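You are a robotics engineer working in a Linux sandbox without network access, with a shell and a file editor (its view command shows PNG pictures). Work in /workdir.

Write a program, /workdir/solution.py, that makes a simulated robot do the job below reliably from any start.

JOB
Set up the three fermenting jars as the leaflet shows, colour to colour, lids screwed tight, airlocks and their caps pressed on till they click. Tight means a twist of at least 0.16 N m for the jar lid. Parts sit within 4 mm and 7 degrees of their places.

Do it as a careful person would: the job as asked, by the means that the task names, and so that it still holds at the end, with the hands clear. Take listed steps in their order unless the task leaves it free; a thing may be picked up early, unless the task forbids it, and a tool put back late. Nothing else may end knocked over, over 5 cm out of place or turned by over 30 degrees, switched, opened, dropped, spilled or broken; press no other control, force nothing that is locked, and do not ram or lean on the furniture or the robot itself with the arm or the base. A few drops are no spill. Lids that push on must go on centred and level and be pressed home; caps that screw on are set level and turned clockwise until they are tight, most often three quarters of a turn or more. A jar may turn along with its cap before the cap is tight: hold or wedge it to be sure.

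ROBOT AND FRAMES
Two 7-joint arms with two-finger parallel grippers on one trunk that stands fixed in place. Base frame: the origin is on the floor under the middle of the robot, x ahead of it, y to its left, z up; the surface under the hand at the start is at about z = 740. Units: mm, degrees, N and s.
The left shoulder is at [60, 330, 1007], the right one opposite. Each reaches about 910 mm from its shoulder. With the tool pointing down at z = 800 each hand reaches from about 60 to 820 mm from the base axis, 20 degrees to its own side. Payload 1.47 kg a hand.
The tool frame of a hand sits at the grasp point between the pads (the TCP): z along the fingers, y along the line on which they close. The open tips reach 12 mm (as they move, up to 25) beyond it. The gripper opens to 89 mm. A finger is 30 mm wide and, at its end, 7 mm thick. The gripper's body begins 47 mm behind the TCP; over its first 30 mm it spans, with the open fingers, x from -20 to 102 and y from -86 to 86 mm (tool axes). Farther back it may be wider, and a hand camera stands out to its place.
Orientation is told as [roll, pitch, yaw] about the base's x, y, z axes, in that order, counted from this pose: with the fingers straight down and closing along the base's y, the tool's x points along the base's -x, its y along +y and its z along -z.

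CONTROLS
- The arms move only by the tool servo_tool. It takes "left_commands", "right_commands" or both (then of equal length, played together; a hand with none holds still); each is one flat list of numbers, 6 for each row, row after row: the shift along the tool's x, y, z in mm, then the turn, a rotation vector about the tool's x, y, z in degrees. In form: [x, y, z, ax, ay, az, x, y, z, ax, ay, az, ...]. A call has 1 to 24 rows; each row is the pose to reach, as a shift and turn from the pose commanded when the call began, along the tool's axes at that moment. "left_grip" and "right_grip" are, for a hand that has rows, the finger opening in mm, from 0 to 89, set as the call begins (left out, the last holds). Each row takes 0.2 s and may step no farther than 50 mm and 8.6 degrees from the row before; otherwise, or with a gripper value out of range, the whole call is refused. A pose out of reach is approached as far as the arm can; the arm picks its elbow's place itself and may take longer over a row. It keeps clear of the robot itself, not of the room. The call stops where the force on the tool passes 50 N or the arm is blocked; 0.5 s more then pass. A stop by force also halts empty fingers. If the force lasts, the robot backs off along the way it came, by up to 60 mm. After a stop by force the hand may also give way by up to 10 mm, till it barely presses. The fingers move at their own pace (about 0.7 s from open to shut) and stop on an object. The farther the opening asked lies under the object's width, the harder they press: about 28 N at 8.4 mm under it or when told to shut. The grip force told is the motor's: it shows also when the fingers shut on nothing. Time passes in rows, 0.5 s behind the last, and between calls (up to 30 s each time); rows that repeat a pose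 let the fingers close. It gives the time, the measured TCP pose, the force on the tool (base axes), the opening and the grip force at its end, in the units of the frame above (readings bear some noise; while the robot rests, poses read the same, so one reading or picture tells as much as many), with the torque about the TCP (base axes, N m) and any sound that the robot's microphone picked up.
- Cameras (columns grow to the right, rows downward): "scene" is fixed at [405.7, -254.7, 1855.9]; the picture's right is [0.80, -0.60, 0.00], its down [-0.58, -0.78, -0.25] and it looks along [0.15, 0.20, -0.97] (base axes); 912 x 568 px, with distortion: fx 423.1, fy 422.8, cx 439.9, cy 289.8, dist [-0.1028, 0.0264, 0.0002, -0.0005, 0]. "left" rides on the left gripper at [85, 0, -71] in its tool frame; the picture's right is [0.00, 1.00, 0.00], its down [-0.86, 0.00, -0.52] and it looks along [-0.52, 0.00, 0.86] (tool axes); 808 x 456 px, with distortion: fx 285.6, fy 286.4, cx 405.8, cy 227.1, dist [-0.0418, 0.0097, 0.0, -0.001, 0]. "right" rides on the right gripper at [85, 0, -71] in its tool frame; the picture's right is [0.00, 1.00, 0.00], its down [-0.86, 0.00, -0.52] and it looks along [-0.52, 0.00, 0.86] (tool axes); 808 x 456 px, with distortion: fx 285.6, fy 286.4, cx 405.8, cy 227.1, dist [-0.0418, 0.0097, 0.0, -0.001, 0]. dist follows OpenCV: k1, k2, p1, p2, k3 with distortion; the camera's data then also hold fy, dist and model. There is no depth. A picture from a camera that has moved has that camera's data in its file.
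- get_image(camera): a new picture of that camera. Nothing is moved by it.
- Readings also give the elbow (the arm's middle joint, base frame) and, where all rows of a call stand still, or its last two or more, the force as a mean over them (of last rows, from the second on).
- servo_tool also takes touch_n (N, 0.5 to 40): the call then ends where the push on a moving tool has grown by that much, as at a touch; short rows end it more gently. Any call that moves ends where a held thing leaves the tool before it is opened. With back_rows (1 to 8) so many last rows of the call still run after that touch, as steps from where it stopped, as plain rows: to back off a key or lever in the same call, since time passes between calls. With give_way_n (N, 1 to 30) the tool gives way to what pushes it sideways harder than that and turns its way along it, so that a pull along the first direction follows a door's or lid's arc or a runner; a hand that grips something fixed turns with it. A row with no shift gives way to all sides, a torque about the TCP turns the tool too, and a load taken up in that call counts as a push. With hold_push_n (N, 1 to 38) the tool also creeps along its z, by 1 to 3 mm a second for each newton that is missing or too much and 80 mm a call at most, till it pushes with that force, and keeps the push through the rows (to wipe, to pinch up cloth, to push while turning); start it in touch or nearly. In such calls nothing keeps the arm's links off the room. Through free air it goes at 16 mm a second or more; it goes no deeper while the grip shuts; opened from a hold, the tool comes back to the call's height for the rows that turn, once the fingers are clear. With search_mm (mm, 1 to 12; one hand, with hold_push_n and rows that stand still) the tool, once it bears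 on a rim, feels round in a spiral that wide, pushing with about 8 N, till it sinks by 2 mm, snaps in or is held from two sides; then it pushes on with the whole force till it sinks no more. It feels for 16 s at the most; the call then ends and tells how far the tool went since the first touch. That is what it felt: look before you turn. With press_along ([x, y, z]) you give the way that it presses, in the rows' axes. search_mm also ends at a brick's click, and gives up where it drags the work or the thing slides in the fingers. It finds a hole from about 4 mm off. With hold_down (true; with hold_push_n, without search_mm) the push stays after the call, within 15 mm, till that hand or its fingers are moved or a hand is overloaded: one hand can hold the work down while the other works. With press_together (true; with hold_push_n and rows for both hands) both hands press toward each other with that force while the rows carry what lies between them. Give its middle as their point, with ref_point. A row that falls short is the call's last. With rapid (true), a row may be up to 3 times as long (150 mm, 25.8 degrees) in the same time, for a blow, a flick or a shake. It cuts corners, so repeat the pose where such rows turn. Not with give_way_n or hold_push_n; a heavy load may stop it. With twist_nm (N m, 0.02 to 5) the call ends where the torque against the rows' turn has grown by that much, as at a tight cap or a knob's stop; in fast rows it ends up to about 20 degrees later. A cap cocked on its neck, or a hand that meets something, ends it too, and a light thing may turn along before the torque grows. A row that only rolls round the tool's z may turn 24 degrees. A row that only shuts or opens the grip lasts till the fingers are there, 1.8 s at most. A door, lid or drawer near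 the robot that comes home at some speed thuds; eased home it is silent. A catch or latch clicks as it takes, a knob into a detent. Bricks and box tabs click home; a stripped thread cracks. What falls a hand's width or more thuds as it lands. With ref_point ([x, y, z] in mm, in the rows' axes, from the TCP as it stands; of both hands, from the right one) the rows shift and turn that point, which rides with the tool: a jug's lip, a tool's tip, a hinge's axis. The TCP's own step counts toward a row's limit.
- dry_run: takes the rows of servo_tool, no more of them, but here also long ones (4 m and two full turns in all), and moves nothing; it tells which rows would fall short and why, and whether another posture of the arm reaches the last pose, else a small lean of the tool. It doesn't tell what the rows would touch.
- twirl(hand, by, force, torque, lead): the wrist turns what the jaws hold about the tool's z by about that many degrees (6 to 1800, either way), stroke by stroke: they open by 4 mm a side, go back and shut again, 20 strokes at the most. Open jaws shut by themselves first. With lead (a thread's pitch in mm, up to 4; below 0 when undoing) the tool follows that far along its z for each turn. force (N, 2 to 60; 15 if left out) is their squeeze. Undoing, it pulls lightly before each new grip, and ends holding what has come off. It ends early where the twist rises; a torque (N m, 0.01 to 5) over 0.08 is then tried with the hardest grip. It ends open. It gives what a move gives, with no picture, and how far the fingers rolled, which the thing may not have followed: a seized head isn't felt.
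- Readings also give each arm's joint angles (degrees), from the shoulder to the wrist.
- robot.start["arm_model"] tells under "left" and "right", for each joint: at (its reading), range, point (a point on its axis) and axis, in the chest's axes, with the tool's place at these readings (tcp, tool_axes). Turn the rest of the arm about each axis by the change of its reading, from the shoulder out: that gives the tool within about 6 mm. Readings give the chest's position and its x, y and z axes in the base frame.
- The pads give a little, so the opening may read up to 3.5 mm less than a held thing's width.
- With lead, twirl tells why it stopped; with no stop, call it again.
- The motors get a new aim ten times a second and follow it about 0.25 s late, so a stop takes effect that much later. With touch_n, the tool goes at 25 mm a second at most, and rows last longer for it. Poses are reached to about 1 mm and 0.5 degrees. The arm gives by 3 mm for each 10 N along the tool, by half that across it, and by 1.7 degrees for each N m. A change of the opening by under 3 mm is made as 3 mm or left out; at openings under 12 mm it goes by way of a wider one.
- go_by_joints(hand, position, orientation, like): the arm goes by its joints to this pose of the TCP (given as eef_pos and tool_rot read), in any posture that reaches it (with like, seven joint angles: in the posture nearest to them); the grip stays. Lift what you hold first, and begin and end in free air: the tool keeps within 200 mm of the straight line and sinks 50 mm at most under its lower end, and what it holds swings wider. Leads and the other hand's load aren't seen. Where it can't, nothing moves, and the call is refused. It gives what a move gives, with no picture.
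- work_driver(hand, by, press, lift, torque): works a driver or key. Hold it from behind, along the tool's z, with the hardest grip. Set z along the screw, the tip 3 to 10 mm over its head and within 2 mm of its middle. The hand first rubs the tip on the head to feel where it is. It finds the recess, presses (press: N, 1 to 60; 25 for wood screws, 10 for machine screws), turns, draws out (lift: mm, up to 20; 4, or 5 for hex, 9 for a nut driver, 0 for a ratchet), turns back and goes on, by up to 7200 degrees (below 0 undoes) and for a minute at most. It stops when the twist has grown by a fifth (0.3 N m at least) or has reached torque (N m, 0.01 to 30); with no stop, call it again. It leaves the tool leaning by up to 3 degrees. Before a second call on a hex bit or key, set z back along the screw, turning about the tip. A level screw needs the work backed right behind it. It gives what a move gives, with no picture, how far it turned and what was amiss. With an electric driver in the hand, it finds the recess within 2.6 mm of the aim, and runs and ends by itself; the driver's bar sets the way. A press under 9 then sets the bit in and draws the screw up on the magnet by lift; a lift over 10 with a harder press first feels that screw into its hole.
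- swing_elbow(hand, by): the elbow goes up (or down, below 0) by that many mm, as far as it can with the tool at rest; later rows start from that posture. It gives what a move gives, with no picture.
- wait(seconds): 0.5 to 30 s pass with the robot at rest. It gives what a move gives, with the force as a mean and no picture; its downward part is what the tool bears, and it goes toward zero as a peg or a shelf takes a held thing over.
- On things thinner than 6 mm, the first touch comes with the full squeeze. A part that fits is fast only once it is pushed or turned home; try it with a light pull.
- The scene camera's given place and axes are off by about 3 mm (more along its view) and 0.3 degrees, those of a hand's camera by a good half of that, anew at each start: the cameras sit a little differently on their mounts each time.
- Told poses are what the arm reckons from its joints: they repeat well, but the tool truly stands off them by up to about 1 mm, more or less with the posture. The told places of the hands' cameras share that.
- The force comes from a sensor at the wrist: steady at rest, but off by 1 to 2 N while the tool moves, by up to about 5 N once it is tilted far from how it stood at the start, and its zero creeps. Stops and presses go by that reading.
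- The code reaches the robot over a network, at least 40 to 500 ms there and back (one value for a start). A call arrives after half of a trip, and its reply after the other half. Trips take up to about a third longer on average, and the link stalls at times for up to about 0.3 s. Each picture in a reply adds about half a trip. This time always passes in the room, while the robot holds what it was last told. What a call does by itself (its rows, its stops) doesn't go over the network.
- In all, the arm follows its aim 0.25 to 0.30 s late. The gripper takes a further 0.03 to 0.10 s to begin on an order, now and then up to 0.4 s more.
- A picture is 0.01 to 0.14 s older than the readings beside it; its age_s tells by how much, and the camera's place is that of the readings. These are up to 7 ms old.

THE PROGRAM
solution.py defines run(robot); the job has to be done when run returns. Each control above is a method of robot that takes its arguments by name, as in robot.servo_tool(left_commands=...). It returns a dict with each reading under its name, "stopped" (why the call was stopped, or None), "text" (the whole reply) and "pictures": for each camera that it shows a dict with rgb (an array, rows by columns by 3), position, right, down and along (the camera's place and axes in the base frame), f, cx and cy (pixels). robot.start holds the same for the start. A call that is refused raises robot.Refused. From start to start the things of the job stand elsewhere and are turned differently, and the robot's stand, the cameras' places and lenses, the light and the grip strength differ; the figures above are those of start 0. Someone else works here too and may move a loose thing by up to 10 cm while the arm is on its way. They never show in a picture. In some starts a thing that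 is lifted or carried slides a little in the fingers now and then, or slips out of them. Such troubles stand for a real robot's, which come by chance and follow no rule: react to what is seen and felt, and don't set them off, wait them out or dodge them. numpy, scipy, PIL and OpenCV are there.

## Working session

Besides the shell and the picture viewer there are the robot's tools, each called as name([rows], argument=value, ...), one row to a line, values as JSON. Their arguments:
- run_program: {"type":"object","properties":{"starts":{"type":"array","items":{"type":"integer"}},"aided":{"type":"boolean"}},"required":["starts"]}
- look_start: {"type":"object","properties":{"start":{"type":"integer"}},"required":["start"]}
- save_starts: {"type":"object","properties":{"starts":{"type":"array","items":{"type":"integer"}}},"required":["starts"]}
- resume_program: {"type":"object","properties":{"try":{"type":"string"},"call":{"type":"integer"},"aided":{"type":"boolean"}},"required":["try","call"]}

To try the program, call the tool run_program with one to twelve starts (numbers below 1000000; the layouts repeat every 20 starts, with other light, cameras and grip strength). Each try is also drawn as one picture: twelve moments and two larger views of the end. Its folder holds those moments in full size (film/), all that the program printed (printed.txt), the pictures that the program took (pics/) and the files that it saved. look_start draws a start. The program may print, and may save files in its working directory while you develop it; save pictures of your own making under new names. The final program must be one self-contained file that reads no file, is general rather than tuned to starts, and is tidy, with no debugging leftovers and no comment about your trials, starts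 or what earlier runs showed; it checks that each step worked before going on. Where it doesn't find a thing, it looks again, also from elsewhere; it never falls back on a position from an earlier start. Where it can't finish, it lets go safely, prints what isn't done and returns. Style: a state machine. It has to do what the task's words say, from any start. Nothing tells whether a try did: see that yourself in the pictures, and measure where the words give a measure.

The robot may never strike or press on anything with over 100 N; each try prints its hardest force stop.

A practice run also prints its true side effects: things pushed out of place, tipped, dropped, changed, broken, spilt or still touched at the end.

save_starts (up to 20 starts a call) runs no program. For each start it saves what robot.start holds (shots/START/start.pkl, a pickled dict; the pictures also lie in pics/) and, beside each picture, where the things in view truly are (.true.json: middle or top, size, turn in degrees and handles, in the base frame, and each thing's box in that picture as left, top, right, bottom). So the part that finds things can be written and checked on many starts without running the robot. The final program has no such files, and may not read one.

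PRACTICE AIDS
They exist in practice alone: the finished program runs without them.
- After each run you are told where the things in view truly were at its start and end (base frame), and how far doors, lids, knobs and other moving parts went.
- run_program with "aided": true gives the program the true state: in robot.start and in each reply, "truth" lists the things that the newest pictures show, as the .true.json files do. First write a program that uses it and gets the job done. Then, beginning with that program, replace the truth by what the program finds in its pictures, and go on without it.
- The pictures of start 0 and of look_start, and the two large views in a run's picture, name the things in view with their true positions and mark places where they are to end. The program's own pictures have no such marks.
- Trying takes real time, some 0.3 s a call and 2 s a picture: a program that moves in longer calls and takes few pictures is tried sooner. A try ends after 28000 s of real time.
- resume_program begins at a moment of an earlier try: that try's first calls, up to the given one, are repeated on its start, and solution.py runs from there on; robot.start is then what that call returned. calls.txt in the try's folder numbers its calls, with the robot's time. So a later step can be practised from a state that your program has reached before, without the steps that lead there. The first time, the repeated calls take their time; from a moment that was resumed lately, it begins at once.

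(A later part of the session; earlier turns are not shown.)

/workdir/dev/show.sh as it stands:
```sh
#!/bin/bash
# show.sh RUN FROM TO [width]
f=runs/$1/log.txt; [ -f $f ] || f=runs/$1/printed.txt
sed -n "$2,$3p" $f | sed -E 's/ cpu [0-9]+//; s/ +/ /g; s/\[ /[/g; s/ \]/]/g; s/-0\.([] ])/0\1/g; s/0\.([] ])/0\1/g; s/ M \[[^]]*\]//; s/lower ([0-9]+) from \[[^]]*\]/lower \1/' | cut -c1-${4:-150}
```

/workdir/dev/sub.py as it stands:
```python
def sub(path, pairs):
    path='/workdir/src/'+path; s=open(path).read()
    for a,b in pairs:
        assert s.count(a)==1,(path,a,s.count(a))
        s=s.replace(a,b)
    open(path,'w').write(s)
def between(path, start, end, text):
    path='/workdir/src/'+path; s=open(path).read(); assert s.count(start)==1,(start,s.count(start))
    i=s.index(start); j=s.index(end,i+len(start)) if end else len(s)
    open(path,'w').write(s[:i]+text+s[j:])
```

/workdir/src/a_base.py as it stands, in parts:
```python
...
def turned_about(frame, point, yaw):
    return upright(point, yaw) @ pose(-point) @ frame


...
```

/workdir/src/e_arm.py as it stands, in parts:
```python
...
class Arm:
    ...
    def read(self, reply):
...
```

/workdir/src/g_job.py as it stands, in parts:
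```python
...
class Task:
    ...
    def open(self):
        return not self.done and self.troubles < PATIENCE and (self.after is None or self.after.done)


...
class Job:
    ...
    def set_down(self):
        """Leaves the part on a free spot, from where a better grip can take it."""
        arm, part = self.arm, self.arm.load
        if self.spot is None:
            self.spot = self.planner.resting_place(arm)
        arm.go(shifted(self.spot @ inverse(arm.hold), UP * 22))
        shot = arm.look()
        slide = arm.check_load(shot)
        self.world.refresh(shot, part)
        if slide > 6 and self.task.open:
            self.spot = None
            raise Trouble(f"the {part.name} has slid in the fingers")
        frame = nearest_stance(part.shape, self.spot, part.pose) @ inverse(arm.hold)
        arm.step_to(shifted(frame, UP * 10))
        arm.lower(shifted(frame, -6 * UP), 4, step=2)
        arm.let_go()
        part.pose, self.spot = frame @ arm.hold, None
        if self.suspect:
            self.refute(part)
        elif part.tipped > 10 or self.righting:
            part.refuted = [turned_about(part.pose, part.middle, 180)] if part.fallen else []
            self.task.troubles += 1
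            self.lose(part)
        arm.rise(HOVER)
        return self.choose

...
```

run_program(starts=[15,16,17,18,19,22,6,13,14])

```text
start 15: the program ran to its end; ended at 1145 s after 467 calls; force stops 0; side effects: none; picture: runs/018_start15/film.png
truly, at the start (base frame, mm): jar stand middle [590.0, -88.0, 755.0], turned -90.0 degrees; cabbage jar middle [676.0, 335.0, 778.0], turned 167.0 degrees; pickling weight middle [729.0, 170.0, 752.0], turned 24.0 degrees; airlock bell middle [464.0, -122.0, 755.0], turned -81.0 degrees; beetroot jar middle [547.0, 206.0, 778.0], turned 172.0 degrees; pickling weight middle [594.0, 133.0, 752.0], turned -115.0 degrees; airlock bell middle [863.0, -345.0, 755.0], turned 156.0 degrees; carrot jar middle [430.0, 329.0, 778.0], turned -11.0 degrees; pickling weight middle [635.0, 236.0, 752.0], turned 136.0 degrees; airlock bell middle [617.0, -372.0, 755.0], turned 53.0 degrees; wooden tamper middle [719.0, -182.0, 799.0], turned -133.0 degrees; date slate middle [697.0, 95.0, 770.0], turned -94.0 degrees; jar lid middle [809.0, 401.0, 751.0], turned -97.0 degrees; airlock cup middle [634.0, -580.0, 757.0], turned 16.0 degrees; airlock cap middle [442.0, -326.0, 746.0], turned 27.0 degrees; jar lid middle [426.0, 32.0, 751.0], turned 55.0 degrees
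truly, at the end (base frame, mm): jar stand middle [590.0, -88.0, 755.0], turned -90.0 degrees; cabbage jar middle [596.0, -12.0, 790.0], turned 90.0 degrees; pickling weight middle [593.0, -86.0, 812.0], turned -50.0 degrees; beetroot jar middle [596.0, -88.0, 790.0], turned 90.0 degrees; pickling weight middle [598.0, -164.0, 812.0], turned -176.0 degrees; carrot jar middle [597.0, -164.0, 790.0], turned -90.0 degrees; wooden tamper middle [596.0, -224.0, 811.0], turned 137.0 degrees; date slate middle [594.0, 50.0, 782.0], turned -90.0 degrees; jar lid middle [596.0, -12.0, 828.0], turned 112.0 degrees; airlock cup middle [596.0, -12.0, 865.0], turned -63.0 degrees; airlock cap middle [596.0, -12.0, 898.0], turned 52.0 degrees; jar lid middle [596.0, -88.0, 828.0], turned -49.0 degrees; airlock cup middle [596.0, -88.0, 865.0], turned 176.0 degrees; airlock cap middle [596.0, -88.0, 898.0], turned -11.0 degrees; jar lid middle [597.0, -164.0, 828.0], turned -134.0 degrees; airlock cup middle [597.0, -164.0, 865.0], turned -36.0 degrees
156 Trouble: the carrot jar sat askew in the fingers
221 Trouble: the cabbage jar, or something beside it, has been moved
957 Trouble: the orange cap did not click
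976 Trouble: the orange cap did not click

start 16: the program crashed; ended at 1215 s after 461 calls; force stops 1, the hardest at 50 N; side effects: none; picture: runs/018_start16/film.png
truly, at the start (base frame, mm): jar stand middle [578.0, -25.0, 755.0], turned -92.0 degrees; cabbage jar middle [781.0, 193.0, 778.0], turned 57.0 degrees; pickling weight middle [710.0, 340.0, 752.0], turned -134.0 degrees; airlock bell middle [585.0, -341.0, 755.0], turned 144.0 degrees; beetroot jar middle [597.0, 320.0, 778.0], turned -160.0 degrees; pickling weight middle [513.0, 432.0, 752.0], turned -50.0 degrees; airlock bell middle [812.0, -67.0, 755.0], turned -92.0 degrees; carrot jar middle [688.0, 256.0, 778.0], turned -159.0 degrees; pickling weight middle [448.0, 75.0, 752.0], turned 156.0 degrees; airlock bell middle [478.0, -304.0, 755.0], turned 173.0 degrees; wooden tamper middle [595.0, 207.0, 799.0], turned 138.0 degrees; date slate middle [440.0, 255.0, 770.0], turned -14.0 degrees; jar lid middle [885.0, 378.0, 751.0], turned 122.0 degrees; airlock cup middle [706.0, -84.0, 757.0], turned -152.0 degrees; airlock cap middle [401.0, -350.0, 746.0], turned 173.0 degrees; jar lid middle [723.0, 94.0, 751.0], turned 96.0 degrees
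truly, at the end (base frame, mm): jar stand middle [579.0, -24.0, 755.0], turned -93.0 degrees; cabbage jar middle [588.0, 52.0, 790.0], turned 88.0 degrees; pickling weight middle [581.0, -101.0, 812.0], turned 166.0 degrees; beetroot jar middle [584.0, -24.0, 790.0], turned 88.0 degrees; pickling weight middle [586.0, 53.0, 812.0], turned -69.0 degrees; carrot jar middle [581.0, -101.0, 790.0], turned 88.0 degrees; pickling weight middle [584.0, -24.0, 812.0], turned -163.0 degrees; wooden tamper middle [595.0, 207.0, 799.0], turned 138.0 degrees; date slate middle [400.0, -15.0, 770.0], turned 180.0 degrees; jar lid middle [588.0, 52.0, 828.0], turned -27.0 degrees; airlock cup middle [588.0, 52.0, 865.0], turned 47.0 degrees; airlock cap middle [588.0, 52.0, 898.0], turned -151.0 degrees; jar lid middle [584.0, -24.0, 827.0], turned -42.0 degrees; airlock cup middle [584.0, -24.0, 865.0], turned -64.0 degrees; airlock cap middle [584.0, -24.0, 898.0], turned -100.0 degrees; jar lid middle [581.0, -100.0, 827.0], turned -7.0 degrees
239 Trouble: the fingers missed the weight
244 Trouble: the weight, or something beside it, has been moved
Traceback (most recent call last):
  File "solution.py", line 2016, in run
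    Job(robot).run()
    ~~~~~~~~~~~~~~^^
  File "solution.py", line 1660, in run
    state = state()
  File "solution.py", line 2111, in state
    r = old(self); task = self.task
  File "solution.py", line 1858, in set_down
    part.refuted = [turned_about(part.pose, part.middle, 180)] * part.fallen
                   ~~~~~~~~~~~~~~~~~~~~~~~~~~~~~~~~~~~~~~~~~~~~^~~~~~~~~~~~~
TypeError: can't multiply sequence by non-int of type 'numpy.bool'

start 17: the program ran to its end; ended at 1183 s after 447 calls; force stops 0; side effects: none; picture: runs/018_start17/film.png
truly, at the start (base frame, mm): jar stand middle [599.0, -79.0, 755.0], turned -83.0 degrees; cabbage jar middle [530.0, 266.0, 778.0], turned 172.0 degrees; pickling weight middle [810.0, 221.0, 752.0], turned -65.0 degrees; airlock bell middle [811.0, -64.0, 755.0], turned -109.0 degrees; beetroot jar middle [613.0, 366.0, 778.0], turned -41.0 degrees; pickling weight middle [646.0, 130.0, 752.0], turned 98.0 degrees; airlock bell middle [496.0, -211.0, 755.0], turned -159.0 degrees; carrot jar middle [748.0, 82.0, 778.0], turned 87.0 degrees; pickling weight middle [571.0, 138.0, 752.0], turned 96.0 degrees; airlock bell middle [558.0, -295.0, 755.0], turned 108.0 degrees; wooden tamper middle [475.0, 27.0, 799.0], turned 136.0 degrees; date slate middle [706.0, -1.0, 770.0], turned -108.0 degrees; jar lid middle [722.0, 302.0, 751.0], turned 148.0 degrees; airlock cup middle [424.0, -126.0, 757.0], turned -19.0 degrees; airlock cap middle [855.0, -339.0, 746.0], turned -100.0 degrees; jar lid middle [456.0, 180.0, 751.0], turned -166.0 degrees
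truly, at the end (base frame, mm): jar stand middle [597.0, -79.0, 755.0], turned -85.0 degrees; cabbage jar middle [596.0, -2.0, 790.0], turned 95.0 degrees; airlock bell middle [601.0, -76.0, 878.0], turned -88.0 degrees; beetroot jar middle [601.0, -77.0, 790.0], turned -175.0 degrees; pickling weight middle [598.0, -76.0, 812.0], turned 1.0 degrees; airlock bell middle [609.0, -155.0, 878.0], turned -120.0 degrees; carrot jar middle [608.0, -154.0, 790.0], turned 5.0 degrees; pickling weight middle [611.0, -153.0, 812.0], turned 28.0 degrees; airlock bell middle [596.0, -2.0, 878.0], turned 53.0 degrees; wooden tamper middle [612.0, -215.0, 811.0], turned 24.0 degrees; date slate middle [590.0, 60.0, 782.0], turned 94.0 degrees; jar lid middle [596.0, -2.0, 828.0], turned 5.0 degrees; airlock cup middle [596.0, -1.0, 865.0], turned 65.0 degrees; airlock cap middle [596.0, -1.0, 898.0], turned -83.0 degrees; jar lid middle [601.0, -77.0, 827.0], turned 64.0 degrees; airlock cup middle [601.0, -77.0, 865.0], turned 165.0 degrees
180 Trouble: the left arm did not get there (stopped in row 6 (left hand): the held thing left
754 Trouble: there is no room to leave the green airlock
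762 Trouble: there is no room to leave the green airlock
770 Trouble: there is no room to leave the green airlock
777 Trouble: there is no room to leave the green airlock
858 Trouble: the right arm did not get there (stopped in row 11 (right hand): the held thing l
931 Trouble: the right arm did not get there (stopped in row 14 (right hand): the held thing l

start 18: the program crashed; ended at 1293 s after 468 calls; force stops 0; side effects: none; picture: runs/018_start18/film.png
truly, at the start (base frame, mm): jar stand middle [569.0, 68.0, 755.0], turned -91.0 degrees; cabbage jar middle [638.0, 346.0, 778.0], turned 93.0 degrees; pickling weight middle [548.0, 566.0, 752.0], turned -101.0 degrees; airlock bell middle [479.0, 92.0, 755.0], turned -150.0 degrees; beetroot jar middle [707.0, 477.0, 778.0], turned -175.0 degrees; pickling weight middle [686.0, 266.0, 752.0], turned 35.0 degrees; airlock bell middle [560.0, -159.0, 755.0], turned 99.0 degrees; carrot jar middle [778.0, 91.0, 778.0], turned 114.0 degrees; pickling weight middle [914.0, 399.0, 752.0], turned -3.0 degrees; airlock bell middle [531.0, -283.0, 755.0], turned -43.0 degrees; wooden tamper middle [657.0, 84.0, 799.0], turned -15.0 degrees; date slate middle [661.0, 8.0, 770.0], turned -121.0 degrees; jar lid middle [426.0, 174.0, 751.0], turned 161.0 degrees; airlock cup middle [409.0, -31.0, 757.0], turned 105.0 degrees; airlock cap middle [619.0, -182.0, 746.0], turned -145.0 degrees; jar lid middle [723.0, 345.0, 751.0], turned 78.0 degrees
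truly, at the end (base frame, mm): jar stand middle [569.0, 68.0, 755.0], turned -92.0 degrees; cabbage jar middle [577.0, 144.0, 790.0], turned 88.0 degrees; pickling weight middle [578.0, 143.0, 812.0], turned -144.0 degrees; beetroot jar middle [575.0, 68.0, 790.0], turned -2.0 degrees; pickling weight middle [576.0, 69.0, 812.0], turned 17.0 degrees; airlock bell middle [572.0, -8.0, 878.0], turned 144.0 degrees; carrot jar middle [572.0, -8.0, 790.0], turned -1.0 degrees; pickling weight middle [574.0, -8.0, 812.0], turned -62.0 degrees; airlock bell middle [575.0, 67.0, 878.0], turned 4.0 degrees; wooden tamper middle [657.0, 84.0, 799.0], turned -15.0 degrees; date slate middle [661.0, 8.0, 770.0], turned -121.0 degrees; jar lid middle [577.0, 144.0, 827.0], turned 54.0 degrees; airlock cup middle [577.0, 144.0, 865.0], turned -137.0 degrees; airlock cap middle [577.0, 144.0, 898.0], turned -117.0 degrees; jar lid middle [575.0, 68.0, 827.0], turned -79.0 degrees; airlock cup middle [575.0, 68.0, 865.0], turned -66.0 degrees
154 Trouble: the left arm did not get there (stopped in row 5 (left hand): the held thing left
649 Trouble: the right arm did not get there (stopped in row 8 (right hand): the held thing le
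910 Trouble: the orange airlock does not go in
969 Trouble: the orange airlock does not go in
1123 Trouble: the right arm did not get there (stopped in row 6 (right hand): the held thing le
1279 Trouble: the right arm did not get there (None)
Traceback (most recent call last):
  File "solution.py", line 2016, in run
    Job(robot).run()
    ~~~~~~~~~~~~~~^^
  File "solution.py", line 1660, in run
    state = state()
  File "solution.py", line 2111, in state
    r = old(self); task = self.task
  File "solution.py", line 1858, in set_down
    part.refuted = [turned_about(part.pose, part.middle, 180)] * part.fallen
                   ~~~~~~~~~~~~~~~~~~~~~~~~~~~~~~~~~~~~~~~~~~~~^~~~~~~~~~~~~
TypeError: can't multiply sequence by non-int of type 'numpy.bool'

start 19: the program ran to its end; ended at 584 s after 233 calls; force stops 0; side effects: none; picture: runs/018_start19/film.png
truly, at the start (base frame, mm): jar stand middle [645.0, 65.0, 755.0], turned -4.0 degrees; cabbage jar middle [790.0, 370.0, 778.0], turned 76.0 degrees; pickling weight middle [683.0, 437.0, 752.0], turned 177.0 degrees; airlock bell middle [806.0, -281.0, 755.0], turned -134.0 degrees; beetroot jar middle [719.0, 261.0, 778.0], turned -17.0 degrees; pickling weight middle [653.0, 519.0, 752.0], turned 10.0 degrees; airlock bell middle [585.0, -50.0, 755.0], turned 128.0 degrees; carrot jar middle [606.0, 393.0, 778.0], turned -27.0 degrees; pickling weight middle [558.0, 190.0, 752.0], turned -28.0 degrees; airlock bell middle [522.0, -27.0, 755.0], turned -162.0 degrees; wooden tamper middle [485.0, -119.0, 799.0], turned 14.0 degrees; date slate middle [506.0, 312.0, 770.0], turned -49.0 degrees; jar lid middle [583.0, 292.0, 751.0], turned -54.0 degrees; airlock cup middle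 [558.0, -155.0, 757.0], turned 177.0 degrees; airlock cap middle [416.0, -145.0, 746.0], turned 131.0 degrees; jar lid middle [917.0, 382.0, 751.0], turned -141.0 degrees
truly, at the end (base frame, mm): jar stand middle [644.0, 65.0, 755.0], turned -5.0 degrees; cabbage jar middle [569.0, 76.0, 790.0], turned 86.0 degrees; pickling weight middle [645.0, 69.0, 812.0], turned 146.0 degrees; airlock bell middle [806.0, -281.0, 755.0], turned -134.0 degrees; beetroot jar middle [645.0, 69.0, 790.0], turned -5.0 degrees; pickling weight middle [720.0, 64.0, 812.0], turned -31.0 degrees; airlock bell middle [585.0, -50.0, 755.0], turned 128.0 degrees; carrot jar middle [720.0, 63.0, 790.0], turned -4.0 degrees; airlock bell middle [522.0, -27.0, 755.0], turned -162.0 degrees; wooden tamper middle [485.0, -119.0, 799.0], turned 14.0 degrees; date slate middle [506.0, 312.0, 770.0], turned -49.0 degrees; jar lid middle [569.0, 76.0, 827.0], turned -162.0 degrees; airlock cup middle [558.0, -155.0, 757.0], turned 177.0 degrees; airlock cap middle [416.0, -145.0, 746.0], turned 131.0 degrees; jar lid middle [645.0, 69.0, 827.0], turned 125.0 degrees; airlock cup middle [650.0, -158.0, 757.0], turned -66.0 degrees
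282 Trouble: no hand gets at the orange lid
285 Trouble: no hand gets at the orange lid
286 Trouble: no hand gets at the orange lid
287 Trouble: no hand gets at the orange lid
296 Trouble: something is in the way of taking the purple lid
537 Trouble: there is no room to leave the orange airlock
542 Trouble: there is no room to leave the orange airlock
547 Trouble: there is no room to leave the orange airlock
552 Trouble: there is no room to leave the orange airlock
556 Trouble: there is no room to leave the orange airlock
562 Trouble: there is no room to leave the orange airlock
566 Trouble: there is no room to leave the orange airlock
571 Trouble: there is no room to leave the orange airlock
584 Not done: the green airlock for the green lid.
584 Not done: the purple airlock for the purple lid.
584 Not done: the orange airlock for the orange lid.
584 Not done: the bell for the green airlock.
584 Not done: the bell for the purple airlock.
584 Not done: the bell for the orange airlock.
584 Not done: the green cap for the green airlock.
584 Not done: the purple cap for the purple airlock.
584 Not done: the orange cap for the orange airlock.
584 Not done: the slate for the stand.
584 Not done: the tamper for the stand.

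start 22: the program ran to its end; ended at 1093 s after 435 calls; force stops 0; side effects: none; picture: runs/018_start22/film.png
truly, at the start (base frame, mm): jar stand middle [581.0, -142.0, 755.0], turned -91.0 degrees; cabbage jar middle [716.0, 230.0, 778.0], turned -1.0 degrees; pickling weight middle [759.0, -90.0, 752.0], turned -83.0 degrees; airlock bell middle [473.0, -585.0, 755.0], turned 157.0 degrees; beetroot jar middle [631.0, 306.0, 778.0], turned -159.0 degrees; pickling weight middle [533.0, 342.0, 752.0], turned 145.0 degrees; airlock bell middle [490.0, -214.0, 755.0], turned 138.0 degrees; carrot jar middle [640.0, 142.0, 778.0], turned 5.0 degrees; pickling weight middle [897.0, 235.0, 752.0], turned -1.0 degrees; airlock bell middle [703.0, -157.0, 755.0], turned 10.0 degrees; wooden tamper middle [465.0, -347.0, 799.0], turned 83.0 degrees; date slate middle [780.0, -23.0, 770.0], turned -50.0 degrees; jar lid middle [740.0, 144.0, 751.0], turned 57.0 degrees; airlock cup middle [381.0, -299.0, 757.0], turned -98.0 degrees; airlock cap middle [533.0, -481.0, 746.0], turned -143.0 degrees; jar lid middle [673.0, 51.0, 751.0], turned -177.0 degrees
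truly, at the end (base frame, mm): jar stand middle [582.0, -142.0, 755.0], turned -91.0 degrees; cabbage jar middle [589.0, -67.0, 790.0], turned -1.0 degrees; beetroot jar middle [587.0, -142.0, 790.0], turned 89.0 degrees; carrot jar middle [585.0, -219.0, 790.0], turned 88.0 degrees; pickling weight middle [584.0, -217.0, 812.0], turned -88.0 degrees; wooden tamper middle [584.0, -277.0, 811.0], turned 6.0 degrees; date slate middle [589.0, -4.0, 782.0], turned -91.0 degrees; jar lid middle [589.0, -67.0, 828.0], turned -92.0 degrees; airlock cup middle [589.0, -67.0, 865.0], turned -62.0 degrees; airlock cap middle [589.0, -67.0, 898.0], turned -99.0 degrees; jar lid middle [587.0, -142.0, 827.0], turned 123.0 degrees; airlock cup middle [587.0, -142.0, 865.0], turned 40.0 degrees; airlock cap middle [587.0, -142.0, 898.0], turned -165.0 degrees; jar lid middle [585.0, -219.0, 828.0], turned 54.0 degrees; airlock cup middle [585.0, -219.0, 865.0], turned 168.0 degrees; airlock cap middle [585.0, -219.0, 898.0], turned -17.0 degrees
573 Trouble: the stand is not where it was
609 Trouble: the purple airlock, or something beside it, has been moved
666 Trouble: the orange airlock has slid in the fingers
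722 Trouble: the stand is not where it was
749 Trouble: the stand is not where it was

start 6: the program ran to its end; ended at 1068 s after 435 calls; force stops 0; side effects: none; picture: runs/018_start6/film.png
truly, at the start (base frame, mm): jar stand middle [475.0, -140.0, 755.0], turned 161.0 degrees; cabbage jar middle [721.0, 193.0, 778.0], turned -113.0 degrees; pickling weight middle [797.0, 33.0, 752.0], turned -17.0 degrees; airlock bell middle [666.0, -472.0, 755.0], turned -42.0 degrees; beetroot jar middle [733.0, 361.0, 778.0], turned 91.0 degrees; pickling weight middle [910.0, 251.0, 752.0], turned -175.0 degrees; airlock bell middle [650.0, -414.0, 755.0], turned 60.0 degrees; carrot jar middle [470.0, 10.0, 778.0], turned 72.0 degrees; pickling weight middle [407.0, 83.0, 752.0], turned -176.0 degrees; airlock bell middle [466.0, -302.0, 755.0], turned 160.0 degrees; wooden tamper middle [699.0, 33.0, 799.0], turned 129.0 degrees; date slate middle [718.0, -209.0, 770.0], turned -112.0 degrees; jar lid middle [628.0, 311.0, 751.0], turned 15.0 degrees; airlock cup middle [440.0, -423.0, 757.0], turned 63.0 degrees; airlock cap middle [621.0, -317.0, 746.0], turned 163.0 degrees; jar lid middle [638.0, 113.0, 751.0], turned 13.0 degrees
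truly, at the end (base frame, mm): jar stand middle [476.0, -140.0, 755.0], turned 160.0 degrees; cabbage jar middle [546.0, -170.0, 790.0], turned -110.0 degrees; pickling weight middle [475.0, -145.0, 812.0], turned -18.0 degrees; airlock bell middle [402.0, -117.0, 878.0], turned -15.0 degrees; beetroot jar middle [474.0, -144.0, 790.0], turned 70.0 degrees; pickling weight middle [402.0, -120.0, 812.0], turned 119.0 degrees; airlock bell middle [474.0, -145.0, 878.0], turned 126.0 degrees; carrot jar middle [403.0, -118.0, 790.0], turned -19.0 degrees; pickling weight middle [548.0, -170.0, 812.0], turned 151.0 degrees; airlock bell middle [547.0, -171.0, 878.0], turned 173.0 degrees; wooden tamper middle [346.0, -98.0, 811.0], turned 78.0 degrees; date slate middle [604.0, -192.0, 782.0], turned -20.0 degrees; jar lid middle [546.0, -170.0, 827.0], turned -123.0 degrees; airlock cup middle [546.0, -170.0, 865.0], turned -44.0 degrees; airlock cap middle [546.0, -170.0, 898.0], turned 175.0 degrees; jar lid middle [474.0, -144.0, 827.0], turned -112.0 degrees
332 Trouble: the fingers missed the green lid
337 Trouble: the green lid, or something beside it, has been moved
694 Trouble: the right arm did not get there (stopped in row 10 (right hand): the held thing l

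start 13: the program crashed; ended at 943 s after 426 calls; force stops 0; side effects: none; picture: runs/018_start13/film.png
truly, at the start (base frame, mm): jar stand middle [517.0, -60.0, 755.0], turned -2.0 degrees; cabbage jar middle [567.0, 61.0, 778.0], turned -13.0 degrees; pickling weight middle [666.0, 52.0, 752.0], turned -172.0 degrees; airlock bell middle [604.0, -363.0, 755.0], turned 116.0 degrees; beetroot jar middle [702.0, 401.0, 778.0], turned 176.0 degrees; pickling weight middle [926.0, 237.0, 752.0], turned 82.0 degrees; airlock bell middle [796.0, -273.0, 755.0], turned 8.0 degrees; carrot jar middle [585.0, 265.0, 778.0], turned -72.0 degrees; pickling weight middle [427.0, 62.0, 752.0], turned 6.0 degrees; airlock bell middle [573.0, -155.0, 755.0], turned 148.0 degrees; wooden tamper middle [708.0, -233.0, 799.0], turned 33.0 degrees; date slate middle [510.0, -173.0, 770.0], turned 95.0 degrees; jar lid middle [342.0, 187.0, 751.0], turned -89.0 degrees; airlock cup middle [839.0, -449.0, 757.0], turned -39.0 degrees; airlock cap middle [492.0, -295.0, 746.0], turned 3.0 degrees; jar lid middle [459.0, 175.0, 751.0], turned -101.0 degrees
truly, at the end (base frame, mm): jar stand middle [518.0, -60.0, 755.0], turned -3.0 degrees; cabbage jar middle [441.0, -51.0, 790.0], turned -2.0 degrees; beetroot jar middle [518.0, -55.0, 790.0], turned 178.0 degrees; pickling weight middle [439.0, -53.0, 812.0], turned -1.0 degrees; carrot jar middle [595.0, -59.0, 790.0], turned -93.0 degrees; pickling weight middle [595.0, -57.0, 812.0], turned -8.0 degrees; airlock bell middle [519.0, -56.0, 878.0], turned 128.0 degrees; wooden tamper middle [521.0, 142.0, 754.0], turned -107.0 degrees; date slate middle [381.0, -49.0, 782.0], turned -3.0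 degrees; jar lid middle [441.0, -51.0, 828.0], turned -179.0 degrees; airlock cap middle [441.0, -51.0, 898.0], turned 47.0 degrees; jar lid middle [518.0, -55.0, 828.0], turned 152.0 degrees; airlock cap middle [518.0, -55.0, 898.0], turned 111.0 degrees; jar lid middle [595.0, -59.0, 827.0], turned -157.0 degrees; airlock cup middle [595.0, -59.0, 865.0], turned -63.0 degrees; airlock cap middle [595.0, -59.0, 898.0], turned 12.0 degrees
119 Trouble: the carrot jar, or something beside it, has been moved
181 Trouble: the left arm did not get there (stopped in row 5 (left hand): the held thing left
557 Trouble: the right arm did not get there (stopped in row 4 (right hand): the held thing le
893 Trouble: the right arm did not get there (stopped in row 4 (right hand): the held thing le
Traceback (most recent call last):
  File "solution.py", line 2016, in run
    Job(robot).run()
    ~~~~~~~~~~~~~~^^
  File "solution.py", line 1660, in run
    state = state()
  File "solution.py", line 2111, in state
    r = old(self); task = self.task
  File "solution.py", line 1858, in set_down
    part.refuted = [turned_about(part.pose, part.middle, 180)] * part.fallen
                   ~~~~~~~~~~~~~~~~~~~~~~~~~~~~~~~~~~~~~~~~~~~~^~~~~~~~~~~~~
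TypeError: can't multiply sequence by non-int of type 'numpy.bool'

start 14: the program crashed; ended at 814 s after 311 calls; force stops 0; side effects: none; picture: runs/018_start14/film.png
truly, at the start (base frame, mm): jar stand middle [590.0, 0.0, 755.0], turned -90.0 degrees; cabbage jar middle [835.0, 262.0, 778.0], turned 82.0 degrees; pickling weight middle [694.0, -53.0, 752.0], turned 103.0 degrees; airlock bell middle [654.0, -415.0, 755.0], turned -56.0 degrees; beetroot jar middle [651.0, 355.0, 778.0], turned 99.0 degrees; pickling weight middle [553.0, 291.0, 752.0], turned -59.0 degrees; airlock bell middle [632.0, -300.0, 755.0], turned 75.0 degrees; carrot jar middle [778.0, 421.0, 778.0], turned 16.0 degrees; pickling weight middle [754.0, 322.0, 752.0], turned -170.0 degrees; airlock bell middle [412.0, -354.0, 755.0], turned -106.0 degrees; wooden tamper middle [463.0, -56.0, 799.0], turned -5.0 degrees; date slate middle [642.0, 256.0, 770.0], turned 177.0 degrees; jar lid middle [668.0, 451.0, 751.0], turned -157.0 degrees; airlock cup middle [742.0, -162.0, 757.0], turned 32.0 degrees; airlock cap middle [534.0, -365.0, 746.0], turned 24.0 degrees; jar lid middle [460.0, 34.0, 751.0], turned 61.0 degrees
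truly, at the end (base frame, mm): jar stand middle [590.0, 0.0, 755.0], turned -90.0 degrees; cabbage jar middle [596.0, 75.0, 790.0], turned 90.0 degrees; pickling weight middle [594.0, -3.0, 812.0], turned 107.0 degrees; airlock bell middle [595.0, -77.0, 878.0], turned -24.0 degrees; beetroot jar middle [595.0, -1.0, 790.0], turned 0.0 degrees; pickling weight middle [597.0, 74.0, 812.0], turned -72.0 degrees; airlock bell middle [441.0, 79.0, 750.0], turned -67.0 degrees; carrot jar middle [594.0, -77.0, 790.0], turned -90.0 degrees; pickling weight middle [597.0, -78.0, 812.0], turned 131.0 degrees; airlock bell middle [596.0, 1.0, 878.0], turned -71.0 degrees; wooden tamper middle [463.0, -56.0, 799.0], turned -5.0 degrees; date slate middle [642.0, 256.0, 770.0], turned 177.0 degrees; jar lid middle [596.0, 75.0, 827.0], turned 42.0 degrees; airlock cup middle [596.0, 75.0, 865.0], turned -62.0 degrees; airlock cap middle [534.0, -365.0, 746.0], turned 24.0 degrees; jar lid middle [595.0, -1.0, 828.0], turned -146.0 degrees
741 Trouble: the right arm did not get there (stopped in row 14 (right hand): the held thing l
Traceback (most recent call last):
  File "solution.py", line 2016, in run
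    Job(robot).run()
    ~~~~~~~~~~~~~~^^
  File "solution.py", line 1660, in run
    state = state()
  File "solution.py", line 2111, in state
    r = old(self); task = self.task
  File "solution.py", line 1858, in set_down
    part.refuted = [turned_about(part.pose, part.middle, 180)] * part.fallen
                   ~~~~~~~~~~~~~~~~~~~~~~~~~~~~~~~~~~~~~~~~~~~~^~~~~~~~~~~~~
TypeError: can't multiply sequence by non-int of type 'numpy.bool'
```

```bash
cd /workdir; cat > /tmp/e.py <<'E'
exec(open('/workdir/dev/sub.py').read())
sub('g_job.py',[("[turned_about(part.pose, part.middle, 180)] * part.fallen","[turned_about(part.pose, part.middle, 180)] if part.fallen else []")])
E
python3 /tmp/e.py; grep -nE '^==|^Trouble' runs/018_start19/log.txt | cut -c1-170; n=$(grep -n '^== .*orange airlock' runs/018_start19/log.txt | head -1 | cut -d: -f1); dev/show.sh 018_start19 $n $((n+40)) 190
```

```text
14:== 115 cpu 25 carrot jar at [605.  393.4 778. ] -> stand: left w 55.4 cost 0.3 leans [15, 15] psi [-38, 19]
28:== 146 cpu 26 beetroot jar at [718.9 262.  778. ] -> stand: left w 55.4 cost 0.0 leans [0, 0] psi [-11, 20]
39:== 168 cpu 27 cabbage jar at [788.5 371.2 778. ] -> stand: left w 55.4 cost 0.3 leans [15, 15] psi [-19, 25]
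50:== 192 cpu 28 weight at [650.6 520.5 752.6] -> carrot jar: left w 13.8 cost 0.3 leans [15, 15] psi [-3, 3]
62:== 216 cpu 29 weight at [681.2 437.5 752.6] -> beetroot jar: left w 13.8 cost 0.0 leans [0, 0] psi [5, 5]
74:== 238 cpu 30 weight at [557.5 189.5 752.6] -> cabbage jar: left w 13.8 cost 0.0 leans [0, 0] psi [61, 7]
89:== 260 cpu 31 orange lid at [416.8 154.9 751.2] -> carrot jar: left w 52 cost 0.4 leans [15, 15] psi [-40, 3]
99:Trouble: no hand gets at the orange lid
101:Trouble: no hand gets at the orange lid
103:Trouble: no hand gets at the orange lid
105:Trouble: no hand gets at the orange lid
107:== 288 cpu 32 purple lid at [914.9 383.1 751.3] -> beetroot jar: left w 52 cost 3.2 leans [45, 45] psi [15, 28]
111:Trouble: something is in the way of taking the purple lid
115:== 314 cpu 34 purple lid at [891.1 330.1 751.2] -> beetroot jar: left w 52 cost 1.8 leans [30, 30] psi [0, -12]
131:== 385 cpu 35 green lid at [581.7 294.1 751.3] -> cabbage jar: left w 52 cost 0.1 leans [0, 0] psi [4, 7]
153:== 499 cpu 37 orange airlock at [653.8 -37.3 757. ] -> orange lid: left w 33.6 cost 6.1 leans [0, 0] psi [-66, 26] VIA [674.5 250.1 757. ]
161:== 523 cpu 38 orange airlock at [640.1 240.  757. ] -> orange lid: left w 33.6 cost 2.9 leans [45, 45] psi [37, 92]
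169:Trouble: there is no room to leave the orange airlock
172:Trouble: there is no room to leave the orange airlock
175:Trouble: there is no room to leave the orange airlock
178:Trouble: there is no room to leave the orange airlock
181:Trouble: there is no room to leave the orange airlock
183:Trouble: there is no room to leave the orange airlock
185:Trouble: there is no room to leave the orange airlock
187:Trouble: there is no room to leave the orange airlock
== 499 orange airlock at [653.8 -37.3 757.] -> orange lid: left w 33.6 cost 6.1 leans [0, 0] psi [-66, 26] VIA [674.5 250.1 757.]
 x51 measure orange airlock True 0.43 moved [-0.2 0.1 0] [0 0 -0.2]
 503 approach l [655.7 -23.9 840.5] yaw 84 lean 0 o 48.0 j [24, 55, 14, 56, -13, 70, -60]
 lower 5 to [0.5 0.5 -0.3] touch False F [-0.3 -0.4 0.4] o 48.0
 510 grasp l [655.5 -23.7 775.6] yaw 84 lean 0 o 34.0 j [23, 60, 14, 59, -14, 63, -60]
 x52 in hand orange airlock [0 0.1 -1.1 0 0.2 0] score 0.51
 lower 4 to [0.5 0.1 7.3] touch True part-goal [-44.1 185.9 -70.8] F [0.2 -0.5 0] o 34.0
 523 set_down l [627.9 236.2 840.6] yaw -164 lean 0 o 42.8 j [14, 28, -6, 100, 4, 52, 23]
== 523 orange airlock at [640.1 240 757.] -> orange lid: left w 33.6 cost 2.9 leans [45, 45] psi [37, 92]
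 elbow [74. 39. -71. 130 -64. -12. 106.] -> [75. 38. -68. 134. -38. -12. 81.]
 x53 measure orange airlock True 0.37 moved [-1.3 1.9 0] [0 0 -0.4]
 529 approach l [614.8 232.3 834.4] yaw -163 lean 45 o 48.0 j [74, 40, -67, 134, -37, -14, 81]
 elbow [74. 40 -67. 134. -37. -14. 81.] -> [72. 37. -57. 137. 6. -13. 41.]
 lower 5 to [1.4 0.6 0.4] touch False F [0.1 -0.5 -0.7] o 48.0
 537 grasp l [614.9 235.3 770.6] yaw -164 lean 45 o 33.6 j [63, 46, -46, 135, 6, -23, 45]
 537 carry l [614.9 235.3 770.6] yaw -164 lean 45 o 33.6 j [63, 46, -46, 135, 6, -23, 45]
Trouble: there is no room to leave the orange airlock
 542 recover l [613.7 235.7 782.2] yaw -164 lean 45 o 33.6 j [64, 44, -48, 136, 6, -22, 44]
 542 carry l [613.7 235.7 782.2] yaw -164 lean 45 o 33.6 j [64, 44, -48, 136, 6, -22, 44]
Trouble: there is no room to leave the orange airlock
 547 recover l [614.2 235.6 794.7] yaw -164 lean 45 o 33.6 j [65, 42, -49, 137, 6, -20, 43]
 547 carry l [614.2 235.6 794.7] yaw -164 lean 45 o 33.6 j [65, 42, -49, 137, 6, -20, 43]
Trouble: there is no room to leave the orange airlock
 552 recover l [613.8 235.1 807.] yaw -164 lean 45 o 33.6 j [67, 40, -51, 137, 7, -18, 42]
 552 carry l [613.8 235.1 807.] yaw -164 lean 45 o 33.6 j [67, 40, -51, 137, 7, -18, 42]
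Trouble: there is no room to leave the orange airlock
 556 recover l [613.9 235. 818.7] yaw -164 lean 45 o 33.6 j [69, 38, -53, 138, 7, -17, 41]
 556 carry l [613.9 235. 818.7] yaw -164 lean 45 o 33.6 j [69, 38, -53, 138, 7, -17, 41]
Trouble: there is no room to leave the orange airlock
 562 recover l [614.3 235.1 830.8] yaw -164 lean 45 o 33.6 j [70, 37, -55, 138, 7, -16, 40]
Trouble: there is no room to leave the orange airlock
 566 recover l [614.3 235.1 843.1] yaw -164 lean 45 o 33.6 j [72, 35, -57, 138, 7, -14, 39]
Trouble: there is no room to leave the orange airlock
 571 recover l [614.2 235.2 855.] yaw -164 lean 45 o 33.6 j [75, 34, -60, 138, 7, -12, 38]
Trouble: there is no room to leave the orange airlock
 lower 4 to [0 0.1 30.7] touch True part-goal [-45.1 187.9 -71.3] F [0 -0.6 -0.2] o 33.6
 elbow [62. 46. -45. 135. 8. -23. 43.] -> [47. 40 -23. 131. 42. -27. 5.]
MB 319.914645
 584 finish l [469.2 458.8 1010.6] yaw -162 lean 0 o 42.8 j [91, 23, -118, 119, 21, 73, -17]
Not done: the green airlock for the green lid.
Not done: the purple airlock for the purple lid.
```

```bash
cd /workdir; dev/show.sh 018_start19 86 150 190; n=$(grep -n 'no room' runs/018_start17/log.txt | head -1 | cut -d: -f1); dev/show.sh 018_start17 $((n-22)) $((n+30)) 190
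```

```text
 256 seat l [568.2 76.7 854.3] yaw 161 lean 3 o 14.0 j [30, 24, -4, 106, 2, 48, 6]
 x34 sits weight True 0.46
 260 verify l [568.4 76. 894.7] yaw 161 lean 0 o 22.4 j [30, 22, -4, 100, 2, 58, 6]
== 260 orange lid at [416.8 154.9 751.2] -> carrot jar: left w 52 cost 0.4 leans [15, 15] psi [-40, 3]
 x35 measure orange lid True 0.46 moved [0.6 1.7 0] [0 0 0]
 264 approach l [418. 154.5 833.] yaw 120 lean 15 o 66.0 j [26, -6, -2, 152, 23, 23, -56]
 lower 5 to [0.1 -0.2 0.3] touch False F [0.4 -0.3 0.1] o 66.0
 270 grasp l [418.1 155.2 768.3] yaw 120 lean 15 o 50.4 j [27, 7, 2, 151, 42, 12, -73]
 275 carry l [721.4 64.7 868.8] yaw 161 lean 15 o 50.4 j [30, 43, -11, 76, 9, 46, -1]
 x36 in hand orange lid [-0.3 0.3 -0.4 0 -0.4 0] score 0.57
 x36 measure carrot jar True 0.41 moved [0 -0.1 0.1] [0 0 -0.1]
 lower 5 to [0.2 0 14.5] touch True part-goal [0.3 0 5.5] F [0.1 -0.7 0.2] o 50.4
 279 seat l [722.1 65.4 849.1] yaw 161 lean 16 o 50.4 j [29, 44, -10, 78, 9, 43, -2]
Trouble: no hand gets at the orange lid
 285 recover l [721.6 65.4 978.8] yaw 161 lean 16 o 59.6 j [29, 38, -11, 66, 7, 60, 0]
Trouble: no hand gets at the orange lid
 286 recover l [721.7 65.5 991.1] yaw 161 lean 16 o 59.6 j [29, 38, -11, 64, 7, 62, 0]
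Trouble: no hand gets at the orange lid
 287 recover l [722.1 66. 1003.] yaw 161 lean 16 o 59.6 j [28, 38, -11, 62, 7, 64, 0]
Trouble: no hand gets at the orange lid
 288 recover l [722.1 66.1 1015.4] yaw 161 lean 16 o 59.6 j [28, 39, -11, 60, 7, 66, 0]
== 288 purple lid at [914.9 383.1 751.3] -> beetroot jar: left w 52 cost 3.2 leans [45, 45] psi [15, 28]
 x37 measure purple lid True 0.47 moved [-0.8 -0.7 0] [0 0 0]
 291 approach l [905.7 380.4 832.4] yaw -165 lean 45 o 65.6 j [8, 69, -20, 54, 10, 15, 15]
 lower 5 to [1.7 0.7 3.2] touch True F [0.4 0.1 0.5] o 65.6
Trouble: something is in the way of taking the purple lid
 299 recover l [907.3 380.8 837.6] yaw -165 lean 45 o 65.6 j [8, 69, -20, 54, 9, 15, 14]
 seek purple lid [891. 330] 0.54
 314 search l [914.7 382.5 959.8] yaw -56 lean 41 o 88.8 j [3, 65, -19, 37, 23, 39, 112]
== 314 purple lid at [891.1 330.1 751.2] -> beetroot jar: left w 52 cost 1.8 leans [30, 30] psi [0, -12]
 x41 measure purple lid True 0.52 moved [0.2 -0.2 0] [0 0 0]
 320 approach l [887.6 330 834.8] yaw 180 lean 30 o 65.6 j [0, 68, 1, 44, 0, 38, 0]
 lower 5 to [-0.1 0.5 0.2] touch False F [0.2 -0.4 0] o 65.6
 326 grasp l [888.7 330.5 769.4] yaw 180 lean 30 o 51.2 j [0, 77, 1, 38, -1, 35, 0]
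 331 carry l [642.5 71.1 870.3] yaw 176 lean 30 o 51.2 j [39, 25, -15, 113, -18, 16, 40]
 x42 in hand purple lid [0.2 0.2 0.7 0 -0.3 0] score 0.54
 x42 measure beetroot jar True 0.09 moved [0.7 -0.1 0] [0 0 -0.7]
 lower 5 to [0.5 -0.1 13.8] touch True part-goal [0.6 -0.1 4.8] F [0.7 -0.1 0.4] o 51.2
 336 seat l [641.6 70.3 850.7] yaw 176 lean 30 o 51.2 j [40, 27, -16, 114, -20, 13, 42]
 x43 measure purple lid True 0.57 moved [0.3 -0.3 0.3] [0 0 0]
 lower 5 to [-0.2 -0.3 -0.3] touch False F [0.3 -0.5 0] o 60.8
 * ['fingers rolled: 445.0', 'strokes: 5', 'stopped: the twist at the wrist rose to the torque asked for']
 384 screw l [645.3 71.3 906.5] yaw 125 lean 1 o 65.2 j [17, 37, 10, 76, -5, 68, -29]
 x44 sits purple lid True 0.56
 385 verify l [645.7 70.1 908.6] yaw 125 lean 0 o 65.2 j [18, 37, 9, 75, -6, 68, -28]
== 385 green lid at [581.7 294.1 751.3] -> cabbage jar: left w 52 cost 0.1 leans [0, 0] psi [4, 7]
 x45 measure green lid True 0.58 moved [0.1 -1.5 0] [0 0 0]
 389 approach l [580.9 293.7 830] yaw -180 lean 0 o 65.2 j [7, 20, -3, 115, 2, 45, 3]
 lower 5 to [0.4 -0.6 -0.7] touch False F [0.4 -0.6 0.2] o 65.2
 395 grasp l [582.3 292. 764.3] yaw -180 lean 0 o 51.6 j [7, 28, -3, 116, 2, 36, 3]
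 399 carry l [569.4 74.8 864.7] yaw 160 lean 0 o 51.6 j [21, 25, 6, 101, -3, 54, 9]
 x46 in hand green lid [0 0.3 -1. 0 0 0] score 0.54
 x46 measure cabbage jar True 0.38 moved [0.4 -0.3 0.2] [0 0 0.1]
 lower 5 to [-0.3 0.3 14.3] touch True part-goal [-0.3 0.2 5.3] F [0.6 -0.7 0.1] o 51.6
 403 seat l [569.4 75.7 845.1] yaw 160 lean 0 o 51.6 j [21, 27, 6, 102, -4, 51, 9]
 x47 measure green lid True 0.52 moved [-0.3 0.2 0.2] [0 0 0]
 lower 5 to [0 0.2 -0.8] touch False F [0.3 -0.2 0.4] o 60.8
 * ['fingers rolled: 454.0', 'strokes: 5', 'stopped: the twist at the wrist rose to the torque asked for']
 450 screw l [569. 76.9 907.2] yaw 124 lean 1 o 64.8 j [14, 22, 15, 98, -5, 60, -26]
 x48 sits green lid True 0.54
 451 verify l [569.6 75.9 909.3] yaw 124 lean 0 o 64.8 j [14, 22, 14, 98, -6, 60, -26]
 x49 measure orange lid True 0.55 moved [-0.6 -0.4 0.2] [0 0 0]
 lower 5 to [0.1 -0.7 0.4] touch False F [0.3 -0.6 0.2] o 60.8
 * ['fingers rolled: 434.0', 'strokes: 5', 'stopped: the twist at the wrist rose to the torque asked for']
 498 screw l [720.4 63.7 907.6] yaw 124 lean 2 o 74.8 j [19, 58, 8, 39, -7, 80, -32]
 x58 in hand purple airlock [0.7 0.2 -0.3 0 -0.8 0] score 0.49
 x58 measure stand True 0.27 moved [-1.2 1.9 0] [0 0 0.4]
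 x58 measure purple lid True 0.39 moved [0.5 1.6 0.3] [0 0 0]
 lower 5 to [0.1 -0.1 10.9] touch True part-goal [0 -0.1 1.8] F [1.1 -1.3 1.4] o 33.7
 lower 28 to [2.5 0.7 27.5] touch True part-goal [3.4 0.4 1.5] F [-0.3 -2.1 3.6] o 33.7
 * ['heard: snap']
 lower 38 to [2.6 0.3 21.5] touch False part-goal [4.3 0 -14.8] F [-7. -8. 33.] o 33.7
 726 seat r [590.7 -72.4 876.4] yaw -25 lean 45 o 33.1 j [33, 20, 3, 115, -69, 42, -66]
 x59 measure stand True 0.65 moved [1.3 -0.7 0] [0 0 -0.5]
 x59 sits purple airlock True 0.37
 732 verify r [600.9 -76.6 970] yaw -25 lean 0 o 42.5 j [15, 26, 13, 83, -6, 72, -126]
== 732 green airlock at [422.6 -127.3 757.] -> green lid: left w 33.6 cost 3.2 leans [45, 45] psi [48, 80]
 x60 measure green airlock True 0.45 moved [2. 1.6 0] [0 0 -0.3]
 x60 measure stand True 0.53 moved [1.3 1.1 0] [0 0 0.2]
 x60 measure bell True 0.46 moved [2.1 0.5 0] [0 0 0]
 x60 measure bell True 0.33 moved [2. 0.3 0] [0 0 0]
 x60 measure tamper True 0.59 moved [0.5 2. 0] [0 0 -0.1]
 745 approach l [396.8 -117.8 832.7] yaw 161 lean 45 o 47.2 j [-59, -41, 114, 135, -19, -5, 74]
 elbow [-59. -41. 114. 135. -19. -5. 74.] -> [-85. -24. 139. 126. -85. 14. 123.]
 lower 5 to [0.1 0.6 -0.9] touch False F [-0.2 0.7 -2.8] o 47.2
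 754 grasp l [399.9 -116. 769.4] yaw 161 lean 45 o 34.0 j [-88, -35, 142, 120, -104, 10, 147]
 754 carry l [399.9 -116. 769.4] yaw 161 lean 45 o 34.0 j [-88, -35, 142, 120, -104, 10, 147]
Trouble: there is no room to leave the green airlock
 762 recover l [400.1 -116.1 781.4] yaw 161 lean 45 o 34.0 j [-87, -33, 140, 121, -101, 10, 144]
 762 carry l [400.1 -116.1 781.4] yaw 161 lean 45 o 34.0 j [-87, -33, 140, 121, -101, 10, 144]
Trouble: there is no room to leave the green airlock
 770 recover l [399.6 -116.1 792.9] yaw 161 lean 45 o 34.0 j [-86, -31, 139, 122, -98, 10, 140]
 770 carry l [399.6 -116.1 792.9] yaw 161 lean 45 o 34.0 j [-86, -31, 139, 122, -98, 10, 140]
Trouble: there is no room to leave the green airlock
 777 recover l [399.5 -116.2 805.5] yaw 161 lean 45 o 34.0 j [-85, -29, 138, 123, -95, 10, 135]
 777 carry l [399.5 -116.2 805.5] yaw 161 lean 45 o 34.0 j [-85, -29, 138, 123, -95, 10, 135]
Trouble: there is no room to leave the green airlock
 785 recover l [399.9 -115.9 817.2] yaw 161 lean 45 o 34.0 j [-86, -27, 139, 124, -92, 11, 131]
 792 carry l [603.6 8. 913.4] yaw -115 lean 45 o 34.0 j [-141, -45, 143, 76, 67, 90, 57]
 x61 in hand green airlock [0.3 0.1 0.5 0 0.7 0] score 0.46
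 x61 measure green lid True 0.55 moved [-0.7 0.4 0.5] [0 0 0]
 lower 5 to [-0.6 -0.6 10.8] touch True part-goal [-0.8 -1.1 2.] F [-2.5 -0.2 3.1] o 34.0
 * ['heard: snap']
 lower 28 to [0.4 -0.3 27.] touch True part-goal [0.6 -0.3 0.8] F [-3.3 0.6 5.1] o 34.0
 801 seat l [603. 10.5 892.6] yaw -115 lean 46 o 34.0 j [-140, -47, 142, 77, 69, 90, 55]
 x62 sits green airlock True 0.31
 808 verify l [597. -2. 970.5] yaw -115 lean 0 o 43.2 j [-114, -46, 123, 69, 37, 84, 78]
== 808 bell at [497.5 -211.7 755.3] -> orange airlock: right w 18.8 cost 0.0 leans [0, 0] psi [-30, 3]
 elbow [-114. -46. 123. 69. 37. 84. 78.] -> [-133. -35. 157. 71. 13. 77. 90]
 straighten [-114. -46. 123. 69. 37. 84. 78.] -> l [480.3 280 1069.9] yaw -180 lean 0 o 43.2 j [3, -11, 4, 112, 0, 79, 6]
 x63 measure bell True 0.41 moved [-1. 0.4 0] [0 0 0]
 x63 measure stand True 0.57 moved [-1.3 -0.6 0] [0 0 0.2]
 x63 measure tamper True 0.65 moved [-2.2 0 0] [0 0 -0.1]
 822 approach r [496.7 -210.8 852.7] yaw 165 lean 0 o 32.4 j [7, 6, 8, 130, -1, 44, 31]
 lower 5 to [-0.7 0.1 0.3] touch False F [0.8 -0.7 0.3] o 32.4
 829 grasp r [495.9 -211.2 787.7] yaw 165 lean 0 o 18.7 j [8, 14, 8, 132, -4, 33, 33]
 834 carry r [608. -153.2 960.6] yaw -159 lean 0 o 18.7 j [8, 21, 11, 91, -5, 69, 0]
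 x64 in hand bell [0.2 0.2 1.2 0 0.6 0] score 0.58
```

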